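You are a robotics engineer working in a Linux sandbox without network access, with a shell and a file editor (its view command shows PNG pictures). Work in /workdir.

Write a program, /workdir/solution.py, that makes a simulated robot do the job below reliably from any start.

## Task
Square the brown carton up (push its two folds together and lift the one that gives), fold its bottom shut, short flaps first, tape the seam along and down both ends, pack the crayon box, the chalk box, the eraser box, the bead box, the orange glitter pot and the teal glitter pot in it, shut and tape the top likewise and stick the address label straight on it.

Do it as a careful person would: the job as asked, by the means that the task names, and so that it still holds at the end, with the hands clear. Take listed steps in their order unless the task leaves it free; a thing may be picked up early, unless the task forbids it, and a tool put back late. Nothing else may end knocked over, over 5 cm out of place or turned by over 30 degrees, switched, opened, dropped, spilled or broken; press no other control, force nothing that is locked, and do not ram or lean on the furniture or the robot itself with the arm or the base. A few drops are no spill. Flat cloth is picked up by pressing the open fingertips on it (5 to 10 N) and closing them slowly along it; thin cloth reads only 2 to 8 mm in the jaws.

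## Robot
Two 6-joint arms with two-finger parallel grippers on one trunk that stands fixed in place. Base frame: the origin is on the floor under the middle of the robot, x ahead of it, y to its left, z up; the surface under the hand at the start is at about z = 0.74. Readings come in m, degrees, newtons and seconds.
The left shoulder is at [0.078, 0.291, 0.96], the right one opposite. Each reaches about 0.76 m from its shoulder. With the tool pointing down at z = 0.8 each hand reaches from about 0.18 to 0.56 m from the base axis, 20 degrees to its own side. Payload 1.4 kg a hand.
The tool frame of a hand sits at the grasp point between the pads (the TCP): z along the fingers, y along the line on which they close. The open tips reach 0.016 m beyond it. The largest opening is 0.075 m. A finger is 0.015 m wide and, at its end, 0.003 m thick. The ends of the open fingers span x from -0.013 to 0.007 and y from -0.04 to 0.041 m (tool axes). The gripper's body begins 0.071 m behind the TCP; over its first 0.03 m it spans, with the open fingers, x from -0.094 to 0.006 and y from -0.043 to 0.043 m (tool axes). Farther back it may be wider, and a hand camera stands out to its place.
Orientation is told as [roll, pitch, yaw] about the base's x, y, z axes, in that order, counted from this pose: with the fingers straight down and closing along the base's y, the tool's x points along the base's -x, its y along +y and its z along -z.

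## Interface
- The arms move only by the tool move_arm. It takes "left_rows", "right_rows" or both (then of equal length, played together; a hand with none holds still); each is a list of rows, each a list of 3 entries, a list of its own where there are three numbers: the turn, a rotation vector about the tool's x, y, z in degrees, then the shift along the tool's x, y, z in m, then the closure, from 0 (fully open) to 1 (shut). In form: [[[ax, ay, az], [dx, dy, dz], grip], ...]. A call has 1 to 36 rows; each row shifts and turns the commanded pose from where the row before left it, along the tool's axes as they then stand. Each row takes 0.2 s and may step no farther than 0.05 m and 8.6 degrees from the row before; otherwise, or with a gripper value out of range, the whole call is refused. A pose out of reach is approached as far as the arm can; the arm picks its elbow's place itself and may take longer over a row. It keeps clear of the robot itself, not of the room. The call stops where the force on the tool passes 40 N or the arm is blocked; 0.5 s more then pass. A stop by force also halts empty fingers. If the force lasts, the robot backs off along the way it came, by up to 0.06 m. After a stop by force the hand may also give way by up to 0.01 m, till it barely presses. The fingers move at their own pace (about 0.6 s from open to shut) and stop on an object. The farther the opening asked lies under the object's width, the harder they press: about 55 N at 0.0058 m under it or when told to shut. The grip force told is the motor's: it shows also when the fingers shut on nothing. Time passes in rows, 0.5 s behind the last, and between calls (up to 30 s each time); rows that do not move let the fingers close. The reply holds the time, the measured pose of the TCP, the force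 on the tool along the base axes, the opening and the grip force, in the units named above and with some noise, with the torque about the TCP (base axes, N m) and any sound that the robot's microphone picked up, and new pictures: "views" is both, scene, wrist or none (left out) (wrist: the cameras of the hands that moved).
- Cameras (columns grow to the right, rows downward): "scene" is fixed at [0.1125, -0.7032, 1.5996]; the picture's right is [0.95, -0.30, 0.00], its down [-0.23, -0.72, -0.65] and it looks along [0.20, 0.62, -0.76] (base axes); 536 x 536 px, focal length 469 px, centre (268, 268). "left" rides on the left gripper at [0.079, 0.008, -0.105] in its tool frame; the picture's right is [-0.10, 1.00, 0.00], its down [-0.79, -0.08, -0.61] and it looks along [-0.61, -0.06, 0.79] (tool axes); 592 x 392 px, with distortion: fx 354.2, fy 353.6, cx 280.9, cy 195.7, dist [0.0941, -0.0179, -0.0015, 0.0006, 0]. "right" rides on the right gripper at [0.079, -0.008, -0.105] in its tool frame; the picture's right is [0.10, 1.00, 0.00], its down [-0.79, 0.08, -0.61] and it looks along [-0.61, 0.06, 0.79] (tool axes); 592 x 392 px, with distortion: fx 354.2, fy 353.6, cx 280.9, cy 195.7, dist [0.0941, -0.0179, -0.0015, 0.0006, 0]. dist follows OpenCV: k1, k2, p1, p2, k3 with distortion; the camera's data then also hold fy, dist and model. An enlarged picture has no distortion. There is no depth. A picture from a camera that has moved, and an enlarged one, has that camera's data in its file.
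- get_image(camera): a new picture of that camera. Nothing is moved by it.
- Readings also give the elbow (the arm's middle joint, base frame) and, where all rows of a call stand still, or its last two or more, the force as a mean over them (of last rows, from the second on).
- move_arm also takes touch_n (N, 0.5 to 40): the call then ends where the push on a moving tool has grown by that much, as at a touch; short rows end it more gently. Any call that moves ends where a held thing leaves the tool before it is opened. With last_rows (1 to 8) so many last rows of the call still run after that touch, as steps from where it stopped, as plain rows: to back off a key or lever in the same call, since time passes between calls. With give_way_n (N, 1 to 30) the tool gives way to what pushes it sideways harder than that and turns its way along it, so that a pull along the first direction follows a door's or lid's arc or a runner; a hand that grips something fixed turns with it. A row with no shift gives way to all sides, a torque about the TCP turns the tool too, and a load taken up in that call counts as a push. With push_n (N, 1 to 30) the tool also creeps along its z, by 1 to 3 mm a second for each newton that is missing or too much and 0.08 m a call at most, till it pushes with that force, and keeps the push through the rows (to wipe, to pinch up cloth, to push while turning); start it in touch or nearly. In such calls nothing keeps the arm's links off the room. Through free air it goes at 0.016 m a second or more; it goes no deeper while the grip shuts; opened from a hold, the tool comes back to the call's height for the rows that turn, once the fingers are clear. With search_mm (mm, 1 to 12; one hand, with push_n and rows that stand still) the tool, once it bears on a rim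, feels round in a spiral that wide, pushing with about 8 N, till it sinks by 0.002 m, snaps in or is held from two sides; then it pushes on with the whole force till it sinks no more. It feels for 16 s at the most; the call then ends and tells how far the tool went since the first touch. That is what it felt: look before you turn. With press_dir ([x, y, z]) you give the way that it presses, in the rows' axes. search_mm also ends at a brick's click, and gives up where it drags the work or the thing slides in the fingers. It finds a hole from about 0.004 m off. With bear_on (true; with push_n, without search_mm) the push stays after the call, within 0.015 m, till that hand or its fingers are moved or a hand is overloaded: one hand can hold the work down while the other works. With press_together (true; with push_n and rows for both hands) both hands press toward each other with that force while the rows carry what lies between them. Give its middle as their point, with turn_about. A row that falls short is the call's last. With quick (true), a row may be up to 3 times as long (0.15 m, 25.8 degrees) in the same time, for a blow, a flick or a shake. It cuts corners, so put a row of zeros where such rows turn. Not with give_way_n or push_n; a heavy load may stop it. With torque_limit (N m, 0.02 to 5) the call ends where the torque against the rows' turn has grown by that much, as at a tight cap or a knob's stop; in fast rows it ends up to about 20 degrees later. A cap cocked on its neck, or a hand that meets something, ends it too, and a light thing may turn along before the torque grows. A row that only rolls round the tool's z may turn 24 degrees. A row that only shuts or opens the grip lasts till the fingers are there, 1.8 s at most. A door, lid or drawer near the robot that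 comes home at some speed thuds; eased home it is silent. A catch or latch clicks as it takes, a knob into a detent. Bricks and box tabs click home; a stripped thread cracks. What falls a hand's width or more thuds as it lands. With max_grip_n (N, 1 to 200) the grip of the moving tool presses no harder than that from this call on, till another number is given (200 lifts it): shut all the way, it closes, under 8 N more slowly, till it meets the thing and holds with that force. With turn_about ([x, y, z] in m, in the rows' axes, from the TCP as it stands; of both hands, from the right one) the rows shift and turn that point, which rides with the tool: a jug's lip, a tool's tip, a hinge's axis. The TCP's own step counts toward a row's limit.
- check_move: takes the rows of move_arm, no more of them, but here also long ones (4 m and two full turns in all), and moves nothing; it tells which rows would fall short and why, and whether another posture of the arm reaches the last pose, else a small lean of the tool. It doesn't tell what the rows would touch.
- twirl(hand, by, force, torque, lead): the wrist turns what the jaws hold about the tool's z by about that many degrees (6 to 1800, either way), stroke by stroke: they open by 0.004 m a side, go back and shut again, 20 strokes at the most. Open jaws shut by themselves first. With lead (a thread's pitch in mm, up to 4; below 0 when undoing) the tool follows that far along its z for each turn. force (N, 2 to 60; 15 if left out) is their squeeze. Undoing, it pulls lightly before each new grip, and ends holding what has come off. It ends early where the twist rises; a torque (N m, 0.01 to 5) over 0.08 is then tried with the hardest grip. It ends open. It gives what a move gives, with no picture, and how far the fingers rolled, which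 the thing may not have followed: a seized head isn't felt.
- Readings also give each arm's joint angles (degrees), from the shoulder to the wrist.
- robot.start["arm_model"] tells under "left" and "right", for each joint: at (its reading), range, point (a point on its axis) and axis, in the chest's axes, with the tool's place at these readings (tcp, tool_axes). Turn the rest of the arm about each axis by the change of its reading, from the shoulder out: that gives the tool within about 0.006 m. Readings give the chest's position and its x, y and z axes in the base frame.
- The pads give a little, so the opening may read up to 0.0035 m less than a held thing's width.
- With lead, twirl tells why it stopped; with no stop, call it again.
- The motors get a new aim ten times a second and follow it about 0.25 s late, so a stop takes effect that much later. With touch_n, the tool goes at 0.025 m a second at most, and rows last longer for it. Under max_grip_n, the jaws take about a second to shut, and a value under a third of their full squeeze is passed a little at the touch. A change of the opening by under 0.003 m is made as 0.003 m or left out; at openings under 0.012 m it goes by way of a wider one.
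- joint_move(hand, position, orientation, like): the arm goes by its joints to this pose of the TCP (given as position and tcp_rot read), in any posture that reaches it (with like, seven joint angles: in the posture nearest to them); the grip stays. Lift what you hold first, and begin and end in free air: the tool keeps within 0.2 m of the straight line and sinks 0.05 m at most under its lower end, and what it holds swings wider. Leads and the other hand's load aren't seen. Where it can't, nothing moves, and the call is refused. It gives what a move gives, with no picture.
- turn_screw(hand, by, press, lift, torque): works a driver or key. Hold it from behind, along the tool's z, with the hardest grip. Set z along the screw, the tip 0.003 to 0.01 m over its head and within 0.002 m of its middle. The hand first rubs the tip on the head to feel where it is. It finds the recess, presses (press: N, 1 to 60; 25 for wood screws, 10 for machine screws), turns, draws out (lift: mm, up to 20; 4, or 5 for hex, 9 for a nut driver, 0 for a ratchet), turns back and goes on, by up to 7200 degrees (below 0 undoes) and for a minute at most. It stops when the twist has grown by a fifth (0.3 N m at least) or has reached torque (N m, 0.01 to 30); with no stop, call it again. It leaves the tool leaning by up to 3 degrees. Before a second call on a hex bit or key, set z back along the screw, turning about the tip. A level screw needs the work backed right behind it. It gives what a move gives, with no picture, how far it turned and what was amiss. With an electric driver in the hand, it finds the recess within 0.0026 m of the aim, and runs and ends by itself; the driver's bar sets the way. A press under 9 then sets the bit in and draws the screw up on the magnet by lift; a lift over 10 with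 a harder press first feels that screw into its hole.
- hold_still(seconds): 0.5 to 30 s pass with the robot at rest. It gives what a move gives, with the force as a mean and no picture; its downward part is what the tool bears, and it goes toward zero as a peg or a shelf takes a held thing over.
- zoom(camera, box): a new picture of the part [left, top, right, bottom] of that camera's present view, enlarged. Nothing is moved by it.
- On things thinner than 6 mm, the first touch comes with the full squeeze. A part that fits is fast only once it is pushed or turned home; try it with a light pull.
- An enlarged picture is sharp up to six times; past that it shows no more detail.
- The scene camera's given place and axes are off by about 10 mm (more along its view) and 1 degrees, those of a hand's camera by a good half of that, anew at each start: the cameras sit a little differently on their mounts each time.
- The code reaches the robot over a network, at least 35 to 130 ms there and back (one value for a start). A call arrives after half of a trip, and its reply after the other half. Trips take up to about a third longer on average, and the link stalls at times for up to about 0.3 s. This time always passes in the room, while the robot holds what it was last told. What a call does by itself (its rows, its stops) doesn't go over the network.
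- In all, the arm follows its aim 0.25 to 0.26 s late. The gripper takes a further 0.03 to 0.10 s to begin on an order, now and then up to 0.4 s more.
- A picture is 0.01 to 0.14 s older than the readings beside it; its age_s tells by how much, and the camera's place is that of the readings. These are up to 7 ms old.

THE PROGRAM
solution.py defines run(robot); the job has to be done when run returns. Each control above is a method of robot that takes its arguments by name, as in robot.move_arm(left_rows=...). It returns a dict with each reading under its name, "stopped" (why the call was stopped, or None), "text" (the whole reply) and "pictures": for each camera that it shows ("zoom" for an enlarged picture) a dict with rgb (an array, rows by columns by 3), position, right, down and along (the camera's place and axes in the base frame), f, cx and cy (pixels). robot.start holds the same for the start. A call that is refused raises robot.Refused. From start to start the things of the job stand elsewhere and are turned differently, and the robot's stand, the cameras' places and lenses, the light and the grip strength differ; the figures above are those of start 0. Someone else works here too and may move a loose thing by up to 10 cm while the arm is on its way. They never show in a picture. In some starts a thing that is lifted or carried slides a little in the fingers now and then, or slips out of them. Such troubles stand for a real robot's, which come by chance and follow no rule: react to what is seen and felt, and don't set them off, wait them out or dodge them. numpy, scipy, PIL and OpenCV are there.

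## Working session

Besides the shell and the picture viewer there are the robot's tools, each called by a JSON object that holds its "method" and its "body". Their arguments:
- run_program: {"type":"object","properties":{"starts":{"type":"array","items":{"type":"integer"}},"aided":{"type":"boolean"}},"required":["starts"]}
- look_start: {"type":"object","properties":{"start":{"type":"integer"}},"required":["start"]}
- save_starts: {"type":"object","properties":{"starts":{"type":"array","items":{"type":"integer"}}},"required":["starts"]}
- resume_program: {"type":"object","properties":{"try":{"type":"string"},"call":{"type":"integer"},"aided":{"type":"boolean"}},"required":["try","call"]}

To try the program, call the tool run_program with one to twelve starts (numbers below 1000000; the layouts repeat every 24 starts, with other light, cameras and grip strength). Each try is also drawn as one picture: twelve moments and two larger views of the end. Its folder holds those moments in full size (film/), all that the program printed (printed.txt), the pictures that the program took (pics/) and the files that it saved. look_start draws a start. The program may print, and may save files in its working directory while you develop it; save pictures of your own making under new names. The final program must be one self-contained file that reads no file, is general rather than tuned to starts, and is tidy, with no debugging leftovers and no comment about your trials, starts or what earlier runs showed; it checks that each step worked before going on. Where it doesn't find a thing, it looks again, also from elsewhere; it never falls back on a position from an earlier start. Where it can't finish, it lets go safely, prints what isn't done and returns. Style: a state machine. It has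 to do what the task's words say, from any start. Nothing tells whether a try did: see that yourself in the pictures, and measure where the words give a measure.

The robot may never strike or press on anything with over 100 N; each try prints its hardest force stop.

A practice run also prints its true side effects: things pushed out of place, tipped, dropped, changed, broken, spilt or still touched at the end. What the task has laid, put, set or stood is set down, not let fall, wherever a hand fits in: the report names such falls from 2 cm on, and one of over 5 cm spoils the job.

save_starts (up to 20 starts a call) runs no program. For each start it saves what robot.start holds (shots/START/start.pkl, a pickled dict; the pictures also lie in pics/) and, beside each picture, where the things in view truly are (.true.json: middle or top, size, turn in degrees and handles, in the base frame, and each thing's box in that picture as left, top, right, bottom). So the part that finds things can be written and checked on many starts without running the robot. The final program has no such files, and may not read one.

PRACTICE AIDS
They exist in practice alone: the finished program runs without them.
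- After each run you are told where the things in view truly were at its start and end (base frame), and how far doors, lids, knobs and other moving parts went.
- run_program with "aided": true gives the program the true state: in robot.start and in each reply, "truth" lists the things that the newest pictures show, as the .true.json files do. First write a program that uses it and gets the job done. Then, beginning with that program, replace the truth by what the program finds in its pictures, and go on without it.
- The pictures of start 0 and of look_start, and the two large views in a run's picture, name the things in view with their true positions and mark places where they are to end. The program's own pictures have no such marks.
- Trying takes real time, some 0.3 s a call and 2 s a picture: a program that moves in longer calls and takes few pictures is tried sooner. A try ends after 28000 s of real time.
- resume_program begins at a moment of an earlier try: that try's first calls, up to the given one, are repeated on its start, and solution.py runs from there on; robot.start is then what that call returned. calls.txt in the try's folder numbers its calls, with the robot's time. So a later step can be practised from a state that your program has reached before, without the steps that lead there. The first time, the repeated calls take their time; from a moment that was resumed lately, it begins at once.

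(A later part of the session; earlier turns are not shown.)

```bash
cd /workdir && for n in 0 9 12 5 18 2; do echo "-- $n"; grep -E "  label|shut|!!" runs/153_start$n/log.txt | tail -6 | cut -c1-150; done; python3 dev/mont.py tmp/m.png 4 .55 $(for n in 0 12 5 18; do ls runs/153_start$n/s*_on.jpg runs/153_start$n/s*_onw.jpg runs/153_start$n/s*_shut.jpg runs/153_start$n/s*_shutw.jpg; done)
```

```text
-- 0
  label (53) (440,-50) -37 (-40, 1) (70, 0) (180, 40, 0)
  #122 t199 move_arm !! stopped in row 3 (right hand): the force on the tool passed its limit at 52 N (the readings are from after the stop); the comm
#124 t199 shut r (356,-458,813) e(0,0,0) r(0,0,0) f(0,0,0) w0 F3 L(0,0,0)
    label taken (-3,-5,0) yaw -0.7 tilt 0
    label laid (-238,344,-22) yaw 24.0 tilt 0
end #135 t220 wall 221 ['square the carton up', 'fold the bottom shut and tape it', 'pack the crayon box', 'pack the chalk box', 'pack the eraser box'
-- 9
  label (73) (470,-50) -37 (20, -1) (70, 0) (0, 30, 0)
#125 t190 shut r (293,-379,817) e(-12,5,2) r(1,2,0) f(4,-1,-7) w0 F12 L(9,-8,9)
    label taken (-5,-5,0) yaw -0.5 tilt 0
    label laid (106,-320,-22) yaw 19.0 tilt 0
end #135 t207 wall 213 ['square the carton up', 'fold the bottom shut and tape it', 'pack the crayon box', 'pack the chalk box', 'pack the eraser box'
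-- 12
  label (54) (470,-50) -37 (20, -1) (60, 0) (0, 30, 0)
  #115 t181 move_arm !! stopped in row 4 (right hand): the force on the tool passed its limit at 45 N (the readings are from after the stop); the comm
end #115 t181 wall 187 ['square the carton up', 'fold the bottom shut and tape it', 'pack the crayon box', 'pack the chalk box', 'pack the eraser box'
-- 5
  label (45) (470,-50) -37 (-50, 1) (60, 10) (180, 40, 0)
  #119 t195 move_arm !! stopped in row 2 (right hand): the force on the tool passed its limit at 44 N (the readings are from after the stop); the comm
end #119 t195 wall 193 ['square the carton up', 'fold the bottom shut and tape it', 'pack the crayon box', 'pack the chalk box', 'pack the eraser box'
-- 18
  label (36) (470,-50) -37 (10, -1) (60, 0) (0, 30, 0)
#123 t179 shut r (429,-348,842) e(19,-4,27) r(0,-5,-1) f(4,-1,-9) w0 F10 L(-7,-15,14)
    label taken (-24,0,71) yaw -1.6 tilt 54
    label laid (2,-9,11) yaw -3.0 tilt 43
end #133 t195 wall 204 ['square the carton up', 'fold the bottom shut and tape it', 'pack the crayon box', 'pack the chalk box', 'pack the eraser box'
-- 2
  label (292) (470,-50) -37 (80, 1) (0, 38) (0, 30, 15)
#125 t175 shut r (244,-373,826) e(6,-1,11) r(0,-1,-1) f(3,2,-4) w0 F4 L(-24,-14,-28)
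    label taken (3,-13,95) yaw -17.4 tilt 53
    label laid (3,-3,10) yaw 12.0 tilt 49
end #132 t190 wall 200 ['square the carton up', 'fold the bottom shut and tape it', 'pack the crayon box', 'pack the chalk box', 'pack the eraser box'ls: cannot access 'runs/153_start12/s*_on.jpg': No such file or directory
ls: cannot access 'runs/153_start12/s*_onw.jpg': No such file or directory
ls: cannot access 'runs/153_start12/s*_shut.jpg': No such file or directory
ls: cannot access 'runs/153_start12/s*_shutw.jpg': No such file or directory
ls: cannot access 'runs/153_start5/s*_on.jpg': No such file or directory
ls: cannot access 'runs/153_start5/s*_onw.jpg': No such file or directory
ls: cannot access 'runs/153_start5/s*_shut.jpg': No such file or directory
ls: cannot access 'runs/153_start5/s*_shutw.jpg': No such file or directory
```

View /workdir/tmp/m.png

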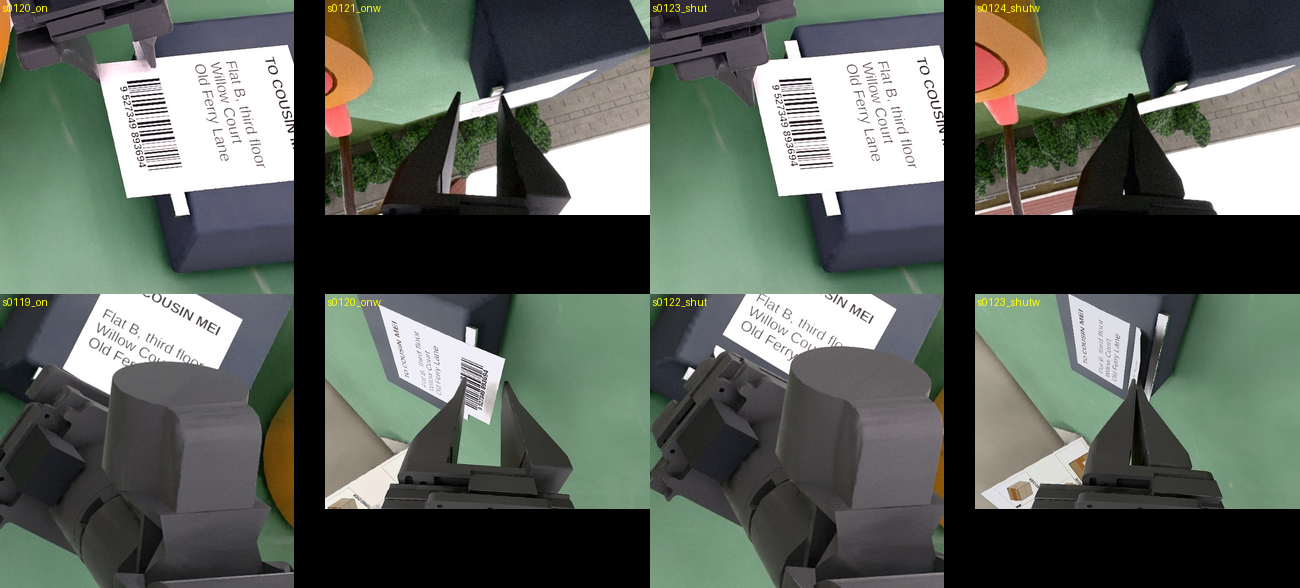

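```bash
cd /workdir && python3 - <<'E'
exec(open('dev/ed.py').read())
sub('g6_label','for pitch in range(0, 71, 10) for twist','for pitch in (0, 10, 20, 30, 40) for twist')
E
for r in runs/148_start2{22,25,26,29,35,37,32,19,24}; do echo "-- $r"; sed -n '/== label/,/== return_gun/p' $r/log.txt | grep -E "^  label|  slide|carton \(|label (laid|smoothed)|TROUBLE" | cut -c1-100 | sed 's/ th90.*//' | tr '\n' ';' | tr -s ' '; echo; done; sed -n '1,/^def slide(/p' src/g1_square.py
```

```text
-- runs/148_start222
 #926 carton (473,-51,788) -37; label (177,170,143,128,121,142,117,121,103,120,98,110,99) (510,30) -20 (50, 1) (40, 20) (0, 20, 5); slide 6 of 6 (0,79,-15,0,-79,-15) (126,124,129,128,127,125); #944 carton (507,28,788) -18; #946 carton (506,28,788) -18; label (41) (506,28) -18 (60, 1) (30, 30) (0, 30, 5); label laid (13,0,27) yaw 1.4 tilt 30; #977 carton (507,28,788) -18; #999 carton (505,28,788) -20; label smoothed (2,-3,-2) yaw 1.3 tilt 0;
-- runs/148_start225
 #891 carton (474,-55,788) -33; label (115,142,160,118,112,115,153,102,117,120,121,102,112) (475,100) -37 (-70, -1) (10, 30) (180,; slide 9 of 9 (0,79,-15,0,-79,-15) (124,130,130,131,131,131,131,131,125); #911 carton (497,77,788) -39; #912 carton (497,78,788) -39; label (42) (497,78) -39 (-70, -1) (10, 30) (180, 10, 5); label laid (4,1,28) yaw -4.3 tilt 30; #943 carton (497,77,788) -39; #966 carton (493,79,788) -40; label smoothed (5,1,-2) yaw -2.4 tilt 0;
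-- runs/148_start226
 #891 carton (476,-47,788) -40; label (61) (476,-47) -40 (40, -1) (0, 38) (0, 30, 0); label laid (6,5,24) yaw 0.4 tilt 29; #924 carton (475,-47,788) -41; #947 carton (471,-44,788) -42; label smoothed (-1,5,-2) yaw -0.2 tilt 0;
-- runs/148_start229
 #891 carton (476,-52,788) -35; label (109,173,169,173,169,169,136,125) (476,-52) -35 (40, -1) (10, 38) (0, 30, 0); label laid (11,5,26) yaw 1.9 tilt 31; #922 carton (475,-53,788) -35; #942 carton (474,-52,788) -35; label smoothed (8,5,-2) yaw 1.0 tilt 0;
-- runs/148_start235
 #963 carton (467,-61,788) -32; label (159,181,158,128,124,146,120,119,109) (475,100) -20 (30, 1) (30, 10) (0, 10, 5); slide 10 of 10 (0,79,-15,0,-79,-15) (130,129,129,128,128,127,127,126,126,124); #986 carton (527,77,788) -23; #988 carton (526,77,788) -23; label (43) (526,77) -23 (60, 1) (20, 30) (0, 20, 5); label laid (6,-1,26) yaw 4.6 tilt 29; #1018 carton (528,76,788) -23; #1039 carton (528,75,788) -23; label smoothed (-8,-1,-2) yaw 0.9 tilt 0;
-- runs/148_start237
 #905 carton (476,-50,788) -39; label (187,193,203,132,124,166,127,126,113,127,106,107,107) (510,30) -20 (40, 1) (30, 20) (0, 20, ; slide 6 of 6 (0,79,-15,0,-79,-15) (127,125,129,128,126,124); #922 carton (513,25,788) -17; #924 carton (512,25,788) -17; label (37) (512,25) -17 (40, 1) (30, 20) (0, 20, 5); label laid (9,2,28) yaw 4.1 tilt 31; #950 carton (512,25,788) -18; #972 carton (510,24,788) -19; label smoothed (0,2,-2) yaw 1.5 tilt 0;
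-- runs/148_start232
 #980 carton (459,-52,788) -33; label (30) (459,-52) -33 (30, -1) (10, 38) (0, 30, 0); label laid (4,-5,26) yaw 1.3 tilt 31; #1013 carton (458,-52,788) -33; #1036 carton (445,-46,788) -39; label smoothed (-6,-5,-2) yaw 0.7 tilt 0;
-- runs/148_start219
 #889 carton (472,-56,788) -32; label (37) (472,-56) -32 (-50, 1) (40, 20) (180, 40, 5); label laid (19,3,28) yaw 3.7 tilt 29; #928 carton (471,-57,788) -33; #951 carton (471,-57,788) -33; label smoothed (-9,-3,-2) yaw 0.6 tilt 0;
-- runs/148_start224
 #896 carton (457,-55,788) -33; label (26) (457,-55) -33 (30, -1) (30, 0) (0, 30, 0); label laid (0,-7,25) yaw 0.3 tilt 29; #927 carton (457,-55,788) -33; #950 carton (456,-55,788) -33; label smoothed (-9,-6,-2) yaw -0.5 tilt 0;


# ---------------------------------------------------------------- sliding, squaring and standing up

FLAT = block(BASE, (-.18, -.1215, 0), (.18, .1215, .013))
FLAT_PRESSES = [(vec(*a, .012), vec(*b, .012)) for a, b in (
    ((-.15, 0), (.15, 0)), ((-.08, 0), (.15, 0)), ((-.15, .09), (.15, -.09)), ((-.15, -.09), (.15, .09)), ((-.15, .09), (.15, .09)),
    ((-.15, -.09), (.15, -.09)), ((-.08, .09), (.08, -.09)), ((-.08, -.09), (.08, .09)), ((.07, -.09), (.07, .09)))]
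CARTON_CLAMPS = [(vec(-END, 0, -.015), vec(END, 0, -.015))] + [
    (vec(x, WALL, -.015), vec(x, -WALL, -.015)) for x in (-.05, -.02, 0, .02, .05)]


def couples(sense):
    """Pairs of points on opposite walls at which pushes turn the carton on the spot."""
    points = [(-sense * .08, WALL), (-sense * .06, WALL), (-END, -sense * .052)]
    return [(vec(x, y, -.015), vec(-x, -y, -.015)) for x, y in points]


def into_wall(point):
    return -np.sign(point[0]) * X if abs(point[0]) >= END else -np.sign(point[1]) * Y


def touching(point, R, push):
    """The tool pose whose shut fingertips just meet a surface at a point."""
    return tip_at(point - (np.abs(push @ R[:, :2]) @ vec(.0075, .003)) * push, R)


def sliding_way(start, goal, shape, card):
    """Frames from one place to another, bent away from the card. `shape` is the thing's block in its frame."""
    way = [start]
    steps = int(max(norm(goal.p - start.p) / .02, abs(wrap(goal.yaw - start.yaw)) / 8)) + 1
    for step in range(steps):
        way.append(start.toward(goal, (step + 1) / steps))
        while gap(moved(shape, way[-1]), [card]) < .012:
            way[-1] = way[-1].shifted(-.003 * X)
    return way


def slide(body, way, shape, pairs):
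```

```bash
cd /workdir && sed -n '1,175p' src/g7_see.py
```

```text
# ---------------------------------------------------------------- finding things
#
# A thing is found by painting its outline over a picture and moving it until it covers its own colours.

def tint(own, otherwise=0.3, background=is_table):
    """Evidence for a thing in each pixel: 1 for its own colour, -1 for the background's."""
    return lambda rgb: np.where(own(rgb), 1, np.where(background(rgb), -1, otherwise)).astype(np.float32)


def hued(hues, saturations, values=(45, 999)):
    return lambda rgb: coloured(rgb, hues, saturations, values)


def is_bright_green(rgb):
    return coloured(rgb, (105, 160), (.28, 1)) & (rgb[..., 1] - (rgb[..., 0] + rgb[..., 2]) / 2 > 41)


def is_orange(rgb):
    return coloured(rgb, (14, 35), (.57, 1), (150, 999)) | coloured(rgb, (14, 27), (.46, 1), (170, 999))


def is_yellow(rgb):
    return coloured(rgb, (41, 70), (.38, 1), (45, 999)) | coloured(rgb, (45, 62), (.3, 1), (160, 999))


def is_white(rgb):
    return coloured(rgb, (0, 360), (0, .2), (135, 999)) & ~is_table(rgb)


def drum(x, y, radius, low, high):
    return np.array([vec(x + radius * cos(a), y + radius * sin(a), z) for a in range(0, 360, 20) for z in (low, high)])


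def brick(low, high, frame=BASE):
    return corners_of(block(frame, low, high))


# A look has layers, each a tint and the convex parts that have it, and the ways that the thing may be turned.
Look = namedtuple("Look", "layers yaws")
COLOURS = {"crayon box": is_yellow, "chalk box": is_bright_green,
           "eraser box": hued((250, 285), (.2, 1)), "bead box": hued((318, 352), (.14, .6)),
           "orange glitter pot": is_orange, "teal glitter pot": hued((174, 196), (.38, 1))}
CARD_FACE = Pose(np.zeros(3), rot(Y, 25))
LOOKS = {name: Look([(tint(COLOURS[name]), [drum(0, 0, good.size[0] / 2, 0, good.size[2]) if is_round(good) else rim(good)])],
                    [0] if is_round(good) else range(0, 180, 10)) for name, good in GOODS.items()}
LOOKS["gun"] = Look([(tint(hued((348, 372), (.42, 1)), -.6),
                      [drum(.032, .009, .034, .052, .056), brick((-.153, -.028, .013), (-.028, -.006, .045))])], range(0, 360, 8))
LOOKS["feeder"] = Look([(tint(hued((190, 260), (.08, .6), (10, 130)), 0), [brick((-.031, -.058, 0), (.083, .058, .072))]),
                        (tint(is_white, -.6), [brick((*-LABEL / 2, .075), (*LABEL / 2, .075))])], range(0, 360, 10))
LOOKS["card"] = Look([(tint(is_white, .5), [brick((0, -.21, 0), (.003, .21, .297), CARD_FACE)])], range(-40, 41, 10))
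BROWN = hued((14, 50), (.24, .9), (25, 999))
BOARD, LABELLED_BOARD = tint(BROWN, -.1, lambda rgb: is_table(rgb) | is_white(rgb)), tint(BROWN, 0)

Fit = namedtuple("Fit", "found own contrast seen")
UNSEEN = Fit(None, 0.0, 0.0, 0.0)


def merit(fit):
    return fit.own * fit.contrast


class View:
    """A picture redrawn round a point, as evidence for the layers of a look."""

    SIZE = 200

    def __init__(self, camera, middle, radius, tints):
        away = middle - camera.pose.p
        self.pose = Pose(camera.pose.p, axes(away, x=camera.pose.R[:, 0]))
        self.f = self.SIZE / 2 * np.sqrt(max(dot(away, away) / radius ** 2 - 1, .7))
        across = (np.arange(self.SIZE) - (self.SIZE - 1) / 2) / self.f
        spots = self.pose @ np.stack(np.broadcast_arrays(across, across[:, None], 1.0), -1)
        self.rgb, self.seen = camera.colours(spots)
        self.evidence = [test(self.rgb) * self.seen for test in tints]

    def project(self, points):
        local = self.pose.local(points)
        return local[..., :2] * (self.f / np.maximum(local[..., 2:], .02)) + (self.SIZE - 1) / 2

    def masks(self, layers):
        picture = np.zeros((self.SIZE, self.SIZE), np.uint8)
        for number, parts in enumerate(layers, 1):
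            for part in parts:
                cv2.fillConvexPoly(picture, cv2.convexHull((16 * self.project(part) + .5).astype(np.int32)), number, shift=4)
        return [(picture == number + 1).view(np.uint8) for number in range(len(layers))]

    def score(self, layers):
        return sum(cv2.mean(evidence, mask)[0] * cv2.countNonZero(mask)
                   for evidence, mask in zip(self.evidence, self.masks(layers)))

    def evidence_round(self, layers):
        """For the last layer: the evidence within its outline and round it, and how much of it is seen."""
        mask = self.masks(layers)[-1]
        ring = cv2.dilate(mask, np.ones((17, 17), np.uint8)) > cv2.dilate(mask, np.ones((5, 5), np.uint8))
        within = self.evidence[-1][(mask > 0) & self.seen]
        return within, self.evidence[-1][ring & self.seen], len(within) / max(mask.sum(), 1)


def judged(views, found, layers):
    within, ring, seen = zip(*(view.evidence_round(layers) for view in views))
    within, ring = np.concatenate(within), np.concatenate(ring)
    if min(len(within), len(ring)) < 20:
        return UNSEEN
    return Fit(found, (within == 1).mean(), within.mean() - ring.mean(), sum(seen))


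def search(score, spread, rounds=20):
    """The numbers with the highest score, sought at random in a cloud that narrows round the best ones."""
    random, size = np.random.default_rng(0), 12 + 4 * len(spread)
    weights = np.log(size // 4 + .5) - np.log(np.arange(1, size // 4 + 1))
    weights /= weights.sum()
    best, cloud = np.zeros(len(spread)), np.diag(np.square(spread) + 1e-14)
    for _ in range(rounds):
        steps = random.normal(size=(size, len(spread))) @ np.linalg.cholesky(cloud).T
        good = steps[np.argsort([-score(best + step) for step in steps])[:len(weights)]]
        best, cloud = best + weights @ good, .5 * cloud + .5 * good.T @ (good * weights[:, None])
    return best


def layers_at(look, place):
    return [[place @ part for part in parts] for _, parts in look.layers]


def views_of(cameras, points, margin, tints):
    middle = (points.min(0) + points.max(0)) / 2
    return [View(camera, middle, np.linalg.norm(points - middle, axis=1).max() + margin, tints) for camera in cameras]


def locate(cameras, look, place, spread=.01, turns=(0,)):
    """Where a thing lies that is near a place, turned from it by about one of these angles."""
    anchor = place @ look.layers[0][1][0].mean(0)
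    starts = [place.turned(rot(Z, turn), anchor) for turn in turns]
    points = np.vstack([part for start in starts for parts in layers_at(look, start) for part in parts])
    views = views_of(cameras, points, .01 + 2 * spread, [test for test, _ in look.layers])

    def score(place):
        return sum(view.score(layers_at(look, place)) for view in views)

    def varied(x):
        return start.turned(rot(Z, x[2]), anchor).shifted(vec(x[0], x[1], 0))

    start = max(starts, key=score)
    found = varied(search(lambda x: score(varied(x)), (spread, spread, 8.0 * (len(look.yaws) > 1))))
    return judged(views, found, layers_at(look, found))


def spot(camera, look):
    """The likeliest place of a thing anywhere in a picture."""
    test, (part, *_) = look.layers[0]
    anchor, step = part.mean(0), .002
    size = np.sqrt(part[:, :2].var(0).mean())
    points = grid((.1, -.75), (1.05, .75), step, TABLE + (part[:, 2].max() + anchor[2]) / 2)
    colours, seen = camera.colours(points)
    own = cv2.resize(((test(colours) == 1) & seen).astype(np.float32), None, fx=.5, fy=.5, interpolation=cv2.INTER_AREA)
    points = points[:2 * own.shape[0]:2, :2 * own.shape[1]:2]
    density = cv2.GaussianBlur(own, (0, 0), .35 * size / step) - cv2.GaussianBlur(own, (0, 0), size / step)
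    fits = []
    for _ in range(3):
        at = points[np.unravel_index(density.argmax(), density.shape)]
        density[np.linalg.norm(points - at, axis=-1) < 2 * size] = 0
        fit = locate([camera], look, level(*(at - anchor)[:2], TABLE, 0), size / 3, look.yaws)
        fits.append(fit if fit is UNSEEN else locate([camera], look, fit.found, size / 6, (0, 90)[:1 + (len(look.yaws) == 18)]))
    return max(fits, key=lambda fit: merit(fit) * min(fit.seen / .4, 1))


def table_top(camera):
    """The corners of what a picture shows of the table. Each edge is where most rows of its green end."""
    points = grid((.1, -.9), (1.3, .9), .005, TABLE)
    colours, seen = camera.colours(points)
    green = is_table(colours) & seen
    shade = np.log((colours + 5) / np.median(colours[green & (inside(TABLE_MIDDLE, points) > 0)], 0))
    pieces, _ = ndimage.label(ndimage.binary_opening(green & (np.ptp(shade, axis=-1) < .16), iterations=3))
    sizes = np.bincount(pieces.ravel())
```

```bash
cd /workdir && sed -n '/^class Eyes/,$p' src/g7_see.py
```

```text
class Eyes:
    """Knows where the things lie, and looks for them again when asked."""

    LOOKOUTS = (("left", .45, .35), ("right", .45, -.35), ("left", .6, .15), ("right", .6, -.1), ("left", .35, .1))

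    def __init__(self, body):
        self.body, self.places = body, {}

    def on_table(self, points):
        """How far points lie within the table's edges."""
        return inside(self.body.table, points)

    def note(self, name, place):
        self.places[name], self.body.things[name] = place, outline_of(name, place)
        return place

    def unmistakable(self, name, camera):
        """The picture for finding one of the goods, with the carton and the gun's roll of tape marked as unseen."""
        carton, gun = self.body.things.get("carton"), self.places.get("gun")
        if name not in GOODS:
            return camera
        camera = camera.placed(camera.pose)
        camera.clear = camera.clear.copy()
        for points in ([panel_corners(carton).reshape(-1, 3)] if isinstance(carton, Carton) else []) + (
                [gun @ drum(.032, .009, .066, 0, .06)] if gun else []):
            if camera.pose.local(points)[:, 2].min() > .03:
                cv2.fillConvexPoly(camera.clear, cv2.convexHull(camera.project(points).astype(np.int32)), 0)
        return camera

    def overviews(self):
        """Pictures of the table: from the scene camera, and then from hands that are free to look round."""
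        body = self.body
        body.park(*body.idle)
        camera = body.overview()
        if body.table is TABLE_MIDDLE:
            body.table = table_top(camera)
        yield camera.confine(body.table)
        for hand, x, y in self.LOOKOUTS:
            if hand in body.idle:
                camera = body.view(hand, vec(x, y, TABLE), .4)
                body.park(hand)
                yield camera.confine(body.table)

    def seek(self, *names):
        """Look for things all over the table; give the names of those that were not found."""
        missing = list(names)
        for camera in self.overviews():
            for name in list(missing):
                fit = spot(self.unmistakable(name, camera), LOOKS[name]); seen(name, fit, [camera])
                if is_sure(fit, .25 if name == "card" else .4):
                    self.note(name, fit.found)
                    missing.remove(name)
            if not missing:
                break
        return missing

    def find(self, name):
        if self.seek(name):
            raise Trouble(f"the {name} is not to be seen")
        return self.places[name]

    def confirm(self, name, hand):
        """Whether a hand's camera, or else the scene camera, shows the thing about where it was; notes just where."""
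        was, cameras = self.places[name], [self.body.picture(hand)]
        if name in GOODS:
            cameras.append(self.unmistakable(name, self.body.look(was.p, .12)))
        fit = locate(cameras, LOOKS[name], was, .006); seen(name, fit, cameras)
        if is_sure(fit, .2):
            return near(self.note(name, fit.found), was, .012, 8)
        self.find(name)
        return False

    def gone(self, name, hand):
        """Whether bare table shows where one of the goods has just been seen."""
        layers = layers_at(LOOKS[name], self.places[name])
        cameras = [self.body.picture(hand), self.unmistakable(name, self.body.look(self.places[name].p, .12))]
        views = views_of(cameras, layers[0][0], .01, [LOOKS[name].layers[0][0]])
        within = np.concatenate([view.evidence_round(layers)[0] for view in views]); log("   gone?", len(within), np.round((within == -1).sum() / max(len(within), 1), 2))
        return (within == -1).sum() > .35 * len(within) + 50

    def flat(self, guess=None):
        """The frame of the flat carton: near a guess, or anywhere on the table."""
        body = self.body
        flat = guess and flat_from_edges([body.look(guess.p, .28)], guess)
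        for camera in () if flat else self.overviews():
            flat = spot_flat(camera)
            close = flat and (body.look(flat.p, .28) if near(camera.pose, body.scene.pose, .1, 10) else camera)
            flat = flat and facing_of_flat(close, flat)
            flat = flat and (flat_from_edges([close], flat) or flat)
            if flat:
                break
        if not flat:
            raise Trouble("the flat carton is not to be seen")
        body.things["carton"] = moved(FLAT, flat); seen("flat", flat, [])
        return flat

    def glance(self, guess, hand, **doubt):
        """The carton as the scene camera and a hand's camera show it just now; the guess if they do not."""
        cameras = [self.body.picture(hand), self.body.look(guess.pose.p + .03 * Z, .26)]
        fit = locate_carton(cameras, guess, spread=.011, turn=4, **doubt); seen("carton", fit, cameras, guess, doubt)
        self.body.things["carton"] = fit.found if fit.own > .6 and fit.contrast > 1.2 else guess
        return self.body.things["carton"]

    def carton(self, guesses, views=1, **doubt):
        """The carton as it is now, from the best of these guesses and at least so many views; None if it is like none."""
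        body, guess = self.body, guesses[0]
        points = panel_corners(guess).reshape(-1, 3)
        body.things["carton"] = guess
        body.unblock(points)
        cameras = [body.look(points.mean(0), .26)]
        for hand in [None] + body.idle[::-1]:
            if hand:
                cameras.append(body.view(hand, guess.pose.p, .38, guess.pose.R @ vec(-SIDE[hand], 0, 1)))
                body.park(hand)
            if len(cameras) < min(views, 1 + len(body.idle)):
                continue
            fit = max((locate_carton(cameras, other, **doubt) for other in guesses), key=merit); seen("carton", fit, cameras, guess, doubt)
            if fit.own > .62 and fit.contrast > 1.35 and fit.seen > .55:
                body.things["carton"] = fit.found
                return fit.found
        return None

    def tape_missing(self, carton):
        """Whether the seam or an end wall is seen to lack tape."""
        body = self.body
        lid, ends = tape_on_lid(body.look(carton.pose.p + .04 * Z, .15), carton), []
        for hand, end in zip(HANDS, (-1, 1)):
            camera = body.view(hand, carton.pose @ vec(end * END, 0, .025), .24, carton.pose.R @ vec(end, 0, .5)); keep(camera, "tape_" + hand); dump(camera, "tape_" + hand, carton=carton)
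            lid = np.fmax(lid, tape_on_lid(camera, carton)) if hand == "left" else lid
            ends.append(tape_on_end(camera, carton, end))
            body.park(hand)
        log("  tape seen", np.round([lid, *ends], 2))
        return (vec(lid, *ends) < (.92, .4, .4)).any()

    def in_carton(self, name, carton):
        """Whether the left hand's camera, from right over the carton, shows one of the goods in it."""
        good = GOODS[name]
        top = FLOOR + good.goes_to[2] + good.size[2]
        camera = self.body.view("left", carton.pose @ vec(good.goes_to[0] / 2, 0, top), .3, keen=1800); keep(camera, "in_" + name); dump(camera, "in_" + name, carton=carton)
        colours, seen = camera.colours(carton.pose @ grid((-.1, -.07), (.1, .07), .003, top))
        own = COLOURS[name](colours) | (name == "chalk box") & is_table(colours); log("   in carton", ndimage.binary_opening(own & seen, np.ones((2, 2))).sum(), seen.mean().round(2), ints(1000 * carton.pose.local(camera.pose.p)))
        return ndimage.binary_opening(own & seen, np.ones((2, 2))).sum() > 14

    def label(self, place, slope=0.0):
        """The fit of the label near its place on the lid, sloping down to it by this much; None if it is not there."""
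        sheet = brick((-LABEL[0], -LABEL[1] / 2, 0), (0, LABEL[1] / 2, 0), Pose(LABEL[0] / 2 * X, rot(Y, slope)))
        cameras = [self.body.look(place.p, .15)]
        for last in (False, True):
            if last:
                cameras.append(self.body.view("left", place.p, .3))
            fit = locate(cameras, Look([(tint(is_white, -.6), [sheet])], (0, 180)), place, .012); seen("label", fit, cameras, place)
            if fit.own > .5 and fit.seen > (.3 if last else .55):
                return fit
        return None

    def posture(self, guess):
        """The carton as it stands while it is being turned over. Its outline is the same either way up."""
        body = self.body
        body.park(*HANDS)
        cameras = [body.look(guess.pose.p, .32)]
        for hand in HANDS:
            cameras.append(body.view(hand, guess.pose.p, .42, vec(-.5, SIDE[hand], .8)))
            body.park(hand)
        for spread, turn in ((.02, 8), (.06, 25)):
            fits = [locate_carton(cameras, carton, spread, turn, bend=(0,) * 4) for carton in postures(guess)[:2]]; [seen("carton", fit, cameras, guess, {}) for fit in fits]
            fit = max(fits, key=merit)
            if fit.own > .85 and fit.contrast > 1.4 and abs(merit(fits[0]) - merit(fits[1])) > .15:
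                upright = fit is fits[0] and guess.upper != SHUT and not tape_on_lid(cameras[0], fit.found) > .85; log("  tape on lid", tape_on_lid(cameras[0], fit.found))
                body.things["carton"] = postures(fit.found)[2] if upright else fit.found
                return body.things["carton"]
        raise Trouble("the carton is not as expected")
```

```bash
cd /workdir && grep -n -A22 "^def is_sure" src/g7_see.py; grep -n -A14 "^def outline_of" src/g7_see.py; ls runs/148_start228/ runs/149_start228 2>/dev/null | grep -E "gun|trouble" | tr '\n' ' '; python3 - <<'E'
import pickle,glob
for f in sorted(glob.glob('/workdir/runs/148_start228/d*gun*.pkl'))[-3:]:
    d=pickle.load(open(f,'rb')); print(f[-20:], {k:v for k,v in d['truth'].get('red tape gun').items() if k!='box'})
E
```

```text
273:def is_sure(fit, seen=.5):
274-    return fit.own > .2 and fit.contrast > .8 and fit.seen > seen
275-
276-
277-def outline_of(name, place):
278-    """The block that the arms keep away from."""
279-    if name in GOODS:
280-        return solid(GOODS[name], place)
281-    return {"gun": block(place, (-.155, -.065, 0), (.155, .065, .06)), "feeder": block(place, (-.057, -.066, 0), (.091, .066, .08)),
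282-            "card": block(place @ CARD_FACE, (0, -.21, 0), (.15, .21, .3))}[name]
283-
284-
285-class Eyes:
286-    """Knows where the things lie, and looks for them again when asked."""
287-
288-    LOOKOUTS = (("left", .45, .35), ("right", .45, -.35), ("left", .6, .15), ("right", .6, -.1), ("left", .35, .1))
289-
290-    def __init__(self, body):
291-        self.body, self.places = body, {}
292-
293-    def on_table(self, points):
294-        """How far points lie within the table's edges."""
295-        return inside(self.body.table, points)
277:def outline_of(name, place):
278-    """The block that the arms keep away from."""
279-    if name in GOODS:
280-        return solid(GOODS[name], place)
281-    return {"gun": block(place, (-.155, -.065, 0), (.155, .065, .06)), "feeder": block(place, (-.057, -.066, 0), (.091, .066, .08)),
282-            "card": block(place @ CARD_FACE, (0, -.21, 0), (.15, .21, .3))}[name]
283-
284-
285-class Eyes:
286-    """Knows where the things lie, and looks for them again when asked."""
287-
288-    LOOKOUTS = (("left", .45, .35), ("right", .45, -.35), ("left", .6, .15), ("right", .6, -.1), ("left", .35, .1))
289-
290-    def __init__(self, body):
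291-        self.body, self.places = body, {}
ck_0090_shift_gun.pkl ck_0106_shift_gun.pkl ck_0140_shift_gun.pkl ck_0169_shift_gun.pkl ck_0200_shift_gun.pkl ck_0231_shift_gun.pkl d0092_gun0.pkl d0110_gun0.pkl d0113_gun0.pkl d0117_gun0.pkl d0122_gun0.pkl d0127_gun0.pkl d0132_gun0.pkl d0137_gun0.pkl d0145_gun0.pkl d0147_gun0.pkl d0152_gun0.pkl d0157_gun0.pkl d0161_gun0.pkl d0166_gun0.pkl d0174_gun0.pkl d0179_gun0.pkl d0184_gun0.pkl d0189_gun0.pkl d0192_gun0.pkl d0197_gun0.pkl d0205_gun0.pkl d0209_gun0.pkl d0214_gun0.pkl d0218_gun0.pkl d0223_gun0.pkl d0228_gun0.pkl s0092_gun0.jpg s0102_trouble.jpg s0110_gun0.jpg s0113_gun0.jpg s0117_gun0.jpg s0122_gun0.jpg s0127_gun0.jpg s0132_gun0.jpg s0137_gun0.jpg s0138_trouble.jpg s0145_gun0.jpg s0147_gun0.jpg s0152_gun0.jpg s0157_gun0.jpg s0161_gun0.jpg s0166_gun0.jpg s0167_trouble.jpg s0174_gun0.jpg s0179_gun0.jpg s0184_gun0.jpg s0189_gun0.jpg s0192_gun0.jpg s0197_gun0.jpg s0198_trouble.jpg s0205_gun0.jpg s0209_gun0.jpg s0214_gun0.jpg s0218_gun0.jpg s0223_gun0.jpg s0228_gun0.jpg s0229_trouble.jpg d0092_gun0.pkl s0092_gun0.jpg rt228/d0218_gun0.pkl {'name': 'red tape gun', 'centre': [0.555, -0.232, 0.789], 'size': [0.307, 0.125, 0.058], 'yaw': -58.0, 'tilt': 90, 'foot_top_z': [0.676, 0.903], 'handles': [[0.505, -0.153, 0.772]], 'call': 218}
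rt228/d0223_gun0.pkl {'name': 'red tape gun', 'centre': [0.555, -0.232, 0.789], 'size': [0.307, 0.125, 0.058], 'yaw': -58.0, 'tilt': 90, 'foot_top_z': [0.676, 0.903], 'handles': [[0.505, -0.153, 0.772]], 'call': 223}
rt228/d0228_gun0.pkl {'name': 'red tape gun', 'centre': [0.555, -0.232, 0.789], 'size': [0.307, 0.125, 0.058], 'yaw': -58.0, 'tilt': 90, 'foot_top_z': [0.676, 0.903], 'handles': [[0.505, -0.153, 0.772]], 'call': 223}
```

```bash
cd /workdir && d=runs/148_start228; python3 dev/mont.py tmp/m.png 3 .7 $d/s0092_gun0.jpg $d/s0102_trouble.jpg $d/s0113_gun0.jpg $d/s0117_gun0.jpg $d/s0122_gun0.jpg $d/s0127_gun0.jpg
```

```text
(no output)
```

View /workdir/tmp/m.png

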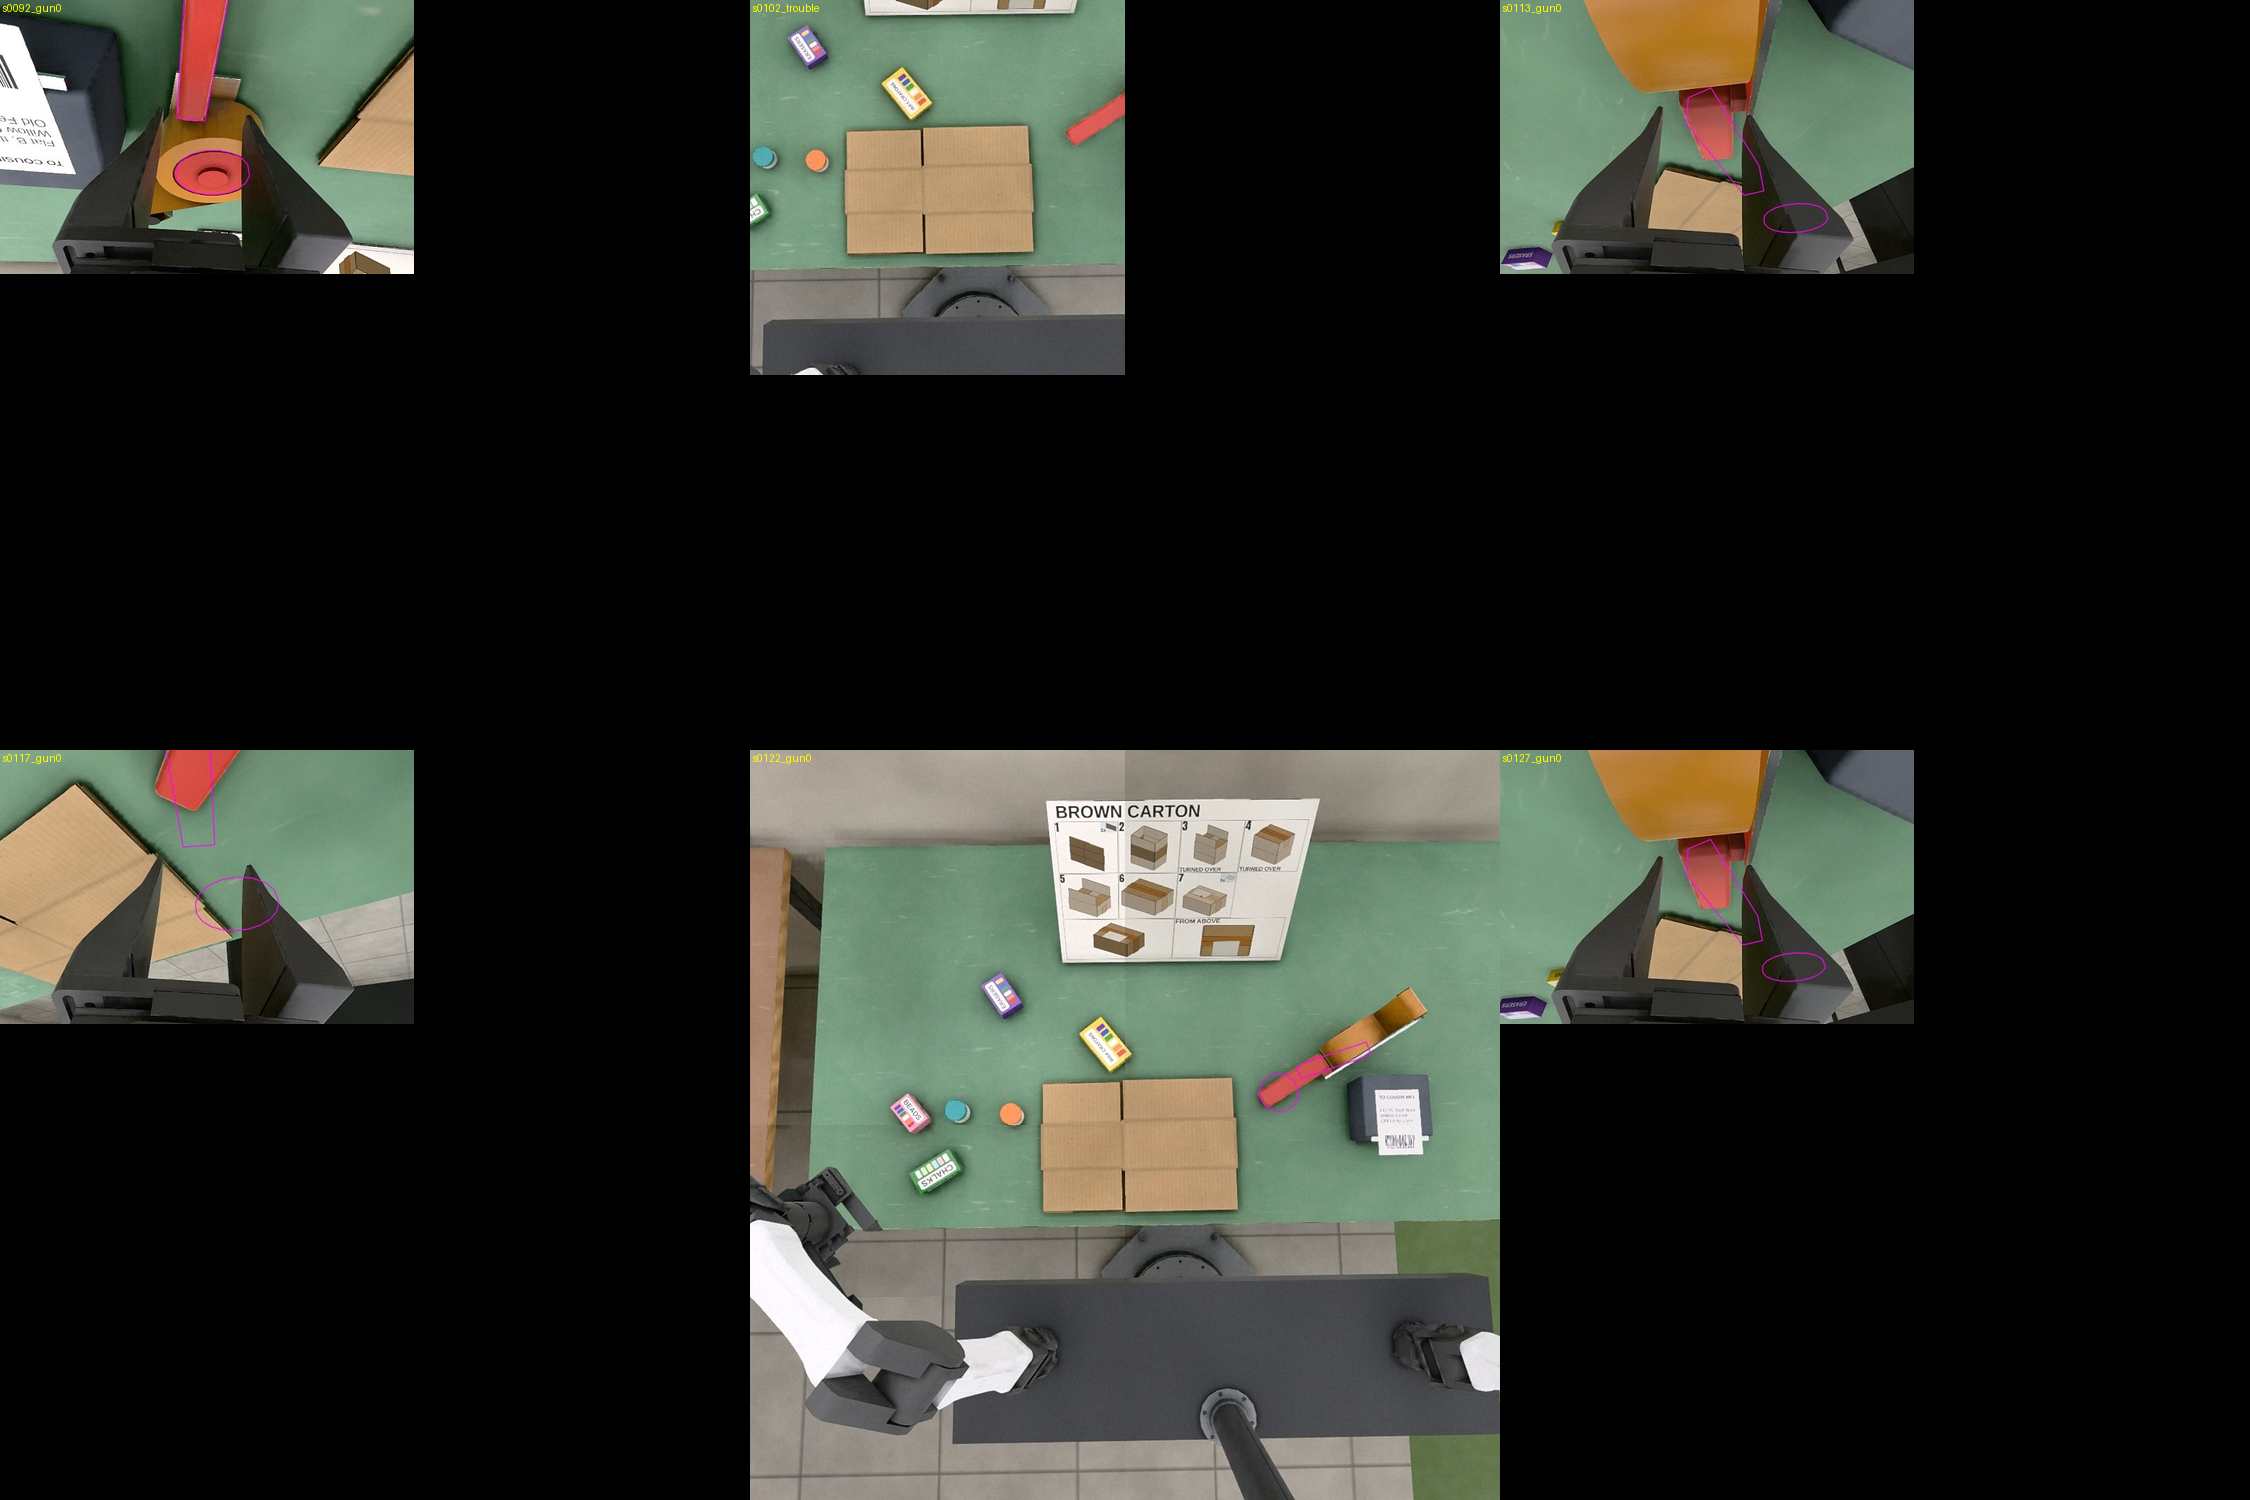

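```bash
cd /workdir && sed -n '/^def draw_in/,/^def /p' src/g5_pack.py; sed -n '/    def travel/,/    def picture/p' src/d_body.py; grep -n -A12 "def carry" src/b_arm.py; grep -n -A3 "def drawn_back\|def gap\|def near\|def is_amber" src/*.py | cut -c1-170
```

```text
def draw_in(body, name, place):
    """Press a fingertip on a thing that lies too far off for a good grip, and drag it nearer."""
    good, inward = GOODS[name], unit((body.left.foot - place.p) * vec(1, 1, 0))
    around = [getattr(thing, "hull", thing) for key, thing in body.things.items() if key != name]
    shift = max((.07 * rot(Z, swing) @ inward for swing in (0, -15, 15, -30, 30, -45, 45)),
                key=lambda shift: min(gap(solid(good, place.shifted(shift)), around), .012))
    parts = np.linspace(0, 1, 6)
    spots = place.p + good.size[2] * Z - .008 * inward + parts[:, None] * shift
    R = body.attitude("left", spots[::5], around, [[TABLE_TOP, solid(good, place.shifted(by))] for by in (0, shift)], [body.right.q])
    body.approach("left", tip_at(spots[0] + .02 * Z, R), 1, 0)
    body.move(left=[tip_at(spots[0], R), -4 * Z], speed=.04); arms("on", ["left"])
    body.bear("left", [(tip_at(spot, R), -4 * Z) for spot in spots[1:]], vec(.6, .6, 0))
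    body.move(left=[FREE, body.left.aimed.shifted(.04 * Z)], speed=.08)
    return place.shifted(shift)


def release(body, pose):
    def travel(self, hand, pose, grip=None, pace=1.0):
        """Go to a pose through free air, round whatever is in the way."""
        arm = self.arms[hand]
        if arm.astray:
            self.regain(hand)
        goal = arm.angles(pose)
        if room_in_joints(goal) < -3:
            raise Trouble(f"the {hand} arm cannot reach")
        width = None if grip is None else WIDEST * (1 - grip)
        out, into = self.way_out(hand, arm.aim), self.way_out(hand, goal, width)[::-1]
        across = self.route(hand, out[-1], into[0], None if grip is None else max(width, arm.width))
        grip = arm.grip if grip is None else grip
        self.follow(hand, [(out, .45, arm.grip), (np.array(across), pace, grip), (into, .45, grip)])

    def follow(self, hand, legs):
        """Run legs of (stops, pace, grip), straight in the motors' angles from stop to stop."""
        path = []
        for stops, pace, grip in legs:
            if len(stops) < 2:
                continue
            q = np.vstack([np.linspace(a, b, 12, endpoint=False) for a, b in zip(stops, stops[1:])] + [stops[-1]])
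            p, R, _, _ = chain(hand, q)
            turns = Rotation.from_matrix(R[:-1].transpose(0, 2, 1) @ R[1:]).magnitude()
            rows = np.max([np.linalg.norm(np.diff(p, axis=0), axis=1) / .042, np.degrees(turns) / 7.5,
                           np.abs(np.diff(q, axis=0)).max(1) / 11], 0) / pace
            rows = np.r_[0, np.cumsum(rows)]
            times = np.r_[np.linspace(0, rows[-1], int(rows[-1]) + 2)[1:], rows[-1]]
            path += [(vec(*(np.interp(t, rows, joint) for joint in q.T)), grip, FREE) for t in times]
        if path:
            self.play({hand: path})

    def approach(self, hand, pose, grip=None, back=.05):
        """Travel to where a straight run along the fingers leads to the pose."""
        self.travel(hand, drawn_back(pose, back), grip)
        self.settle(hand)

    def park(self, *hands):
        for hand in hands:
            if norm(self.arms[hand].aimed.p - self.parks[hand].p) > .03:
                self.travel(hand, self.parks[hand])

    def eye(self, hand):
        """The true pose of a hand's camera in the tool's axes."""
        arm = self.arms[hand]
        return Pose(arm.mount.p + arm.errors[16:19], from_rotvec(arm.errors[19:22]) @ arm.mount.R)

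    def picture(self, name, box=None):
155:    def carry(self, held=None, balls=np.zeros((0, 4)), weight=0.0, weight_at=np.zeros(3)):
156-        """Note what the hand holds: its frame in the tool's axes, balls that cover it and its weight."""
157-        frame = BASE if held is None else held
158-        self.held, self.load = held, np.c_[frame @ balls[:, :3], balls[:, 3]]
159-        self.weight, self.weight_at, self.presses_at = weight, frame @ weight_at, TIP
160-
161-    @property
162-    def pinching(self):
163-        return self.grip == 1 and self.width > .0012
164-
165-    def pose_at(self, q):
166-        p, R, _ = true_chain(self.hand, q, self.errors)
167-        return Pose(p[0], R[0])
src/a_head.py:144:def gap(box, others):
src/a_head.py-145-    """The least distance between the corners of one box and the others, or theirs and it."""
src/a_head.py-146-    return min(distance_to(a, corners_of(b)).min() for other in others for a, b in ((box, other), (other, box)))
src/a_head.py-147-
--
src/a_head.py:149:def near(frame, other, distance, turn):
src/a_head.py-150-    return norm((frame.p - other.p)[:2]) < distance and abs(wrap(frame.yaw - other.yaw)) < turn
src/a_head.py-151-
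src/a_head.py-152-
--
src/b_arm.py:126:def drawn_back(pose, distance):
src/b_arm.py-127-    return pose.shifted(-distance * pose.R[:, 2])
src/b_arm.py-128-
src/b_arm.py-129-
--
src/g2_flaps.py:62:def near_keys(start):
src/g2_flaps.py-63-    return ([(start, FLAP + .02, BALL, 30)] + [(a, FLAP, BALL, 30) for a in np.linspace(start, max(45, start + 6), 4)]
src/g2_flaps.py-64-            + [(max(62, start + 12), .05, TOE, 30), (74, .052, TOE, 27), (83, .052, TOE, 24)])
src/g2_flaps.py-65-
```

```bash
cd /workdir && sed -n '/== return_gun #1021/,$p' runs/148_start222/log.txt | cut -c1-150 | head -12; ls runs/148_start222/s10[2-9]* | xargs -n1 basename | tr '\n' ' '; grep -h " gun (" runs/148_start*/log.txt | sed 's/.* o/o/' | awk '{print $1}' | sort | uniq -c | tr '\n' ' '
```

```text
== return_gun #1021 t1936 wall 2595
   #1022 carton (505,28,788) -20 th90 (90,90,90,90) o0.75 c1.73 s1.00 |  in (512,24,748) 159.0
   #1026 gun (428,-269) 9 o0.92 c1.61 s1.00 err (3,6) 1 old
   #1031 gun (428,-274) 10 o0.90 c1.54 s0.49 err (3,1) 2
  #1032 t1948 move_arm !! stopped in row 2 (right hand): the force on the tool passed its limit at 47 N (the readings are from after the stop); the co
#1032 t1948 trouble l (240,556,931) e(1,1,-3) r(0,0,0) f(-1,0,2) w0 F1 L(-10,9,10) | r (373,-291,818) e(0,0,0) r(0,0,0) f(0,0,0) w50 F6 L(0,0,0)
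   #1033 trouble T(511,24,787) -21  Fb:90 Ft:90 Lt:90 Rt:90 Rw:88 in (512,24,748) 159.0
TROUBLE return_gun stopped in row 2 (right hand): the force on the tool passed its limit at 47 N (the readings are from @return_gun:3267>fetch_gun:296
== return_gun #1038 t1955 wall 2617
   #1039 carton (505,28,788) -20 th90 (90,90,90,90) o0.75 c1.73 s1.00 |  in (512,24,748) 159.0
   #1044 gun (427,-271) 10 o0.87 c1.48 s0.48 err (2,4) 2
  #1045 t1967 move_arm !! stopped in row 2 (right hand): the force on the tool passed its limit at 41 N (the readings are from after the stop); the co
s1022_return_gun0.jpg s1026_gun0.jpg s1031_gun0.jpg s1033_trouble.jpg s1039_return_gun0.jpg s1044_gun0.jpg s1046_trouble.jpg s1052_return_gun0.jpg s1057_gun0.jpg s1059_trouble.jpg       2 o0.28       2 o0.29       1 o0.30       2 o0.31       1 o0.32       1 o0.61       1 o0.63       1 o0.64       3 o0.65       2 o0.66       2 o0.79       5 o0.80      13 o0.81       8 o0.82       3 o0.83       5 o0.84       6 o0.85       9 o0.86       7 o0.87      15 o0.88      11 o0.89       2 o0.90       1 o0.92      22 old 
```

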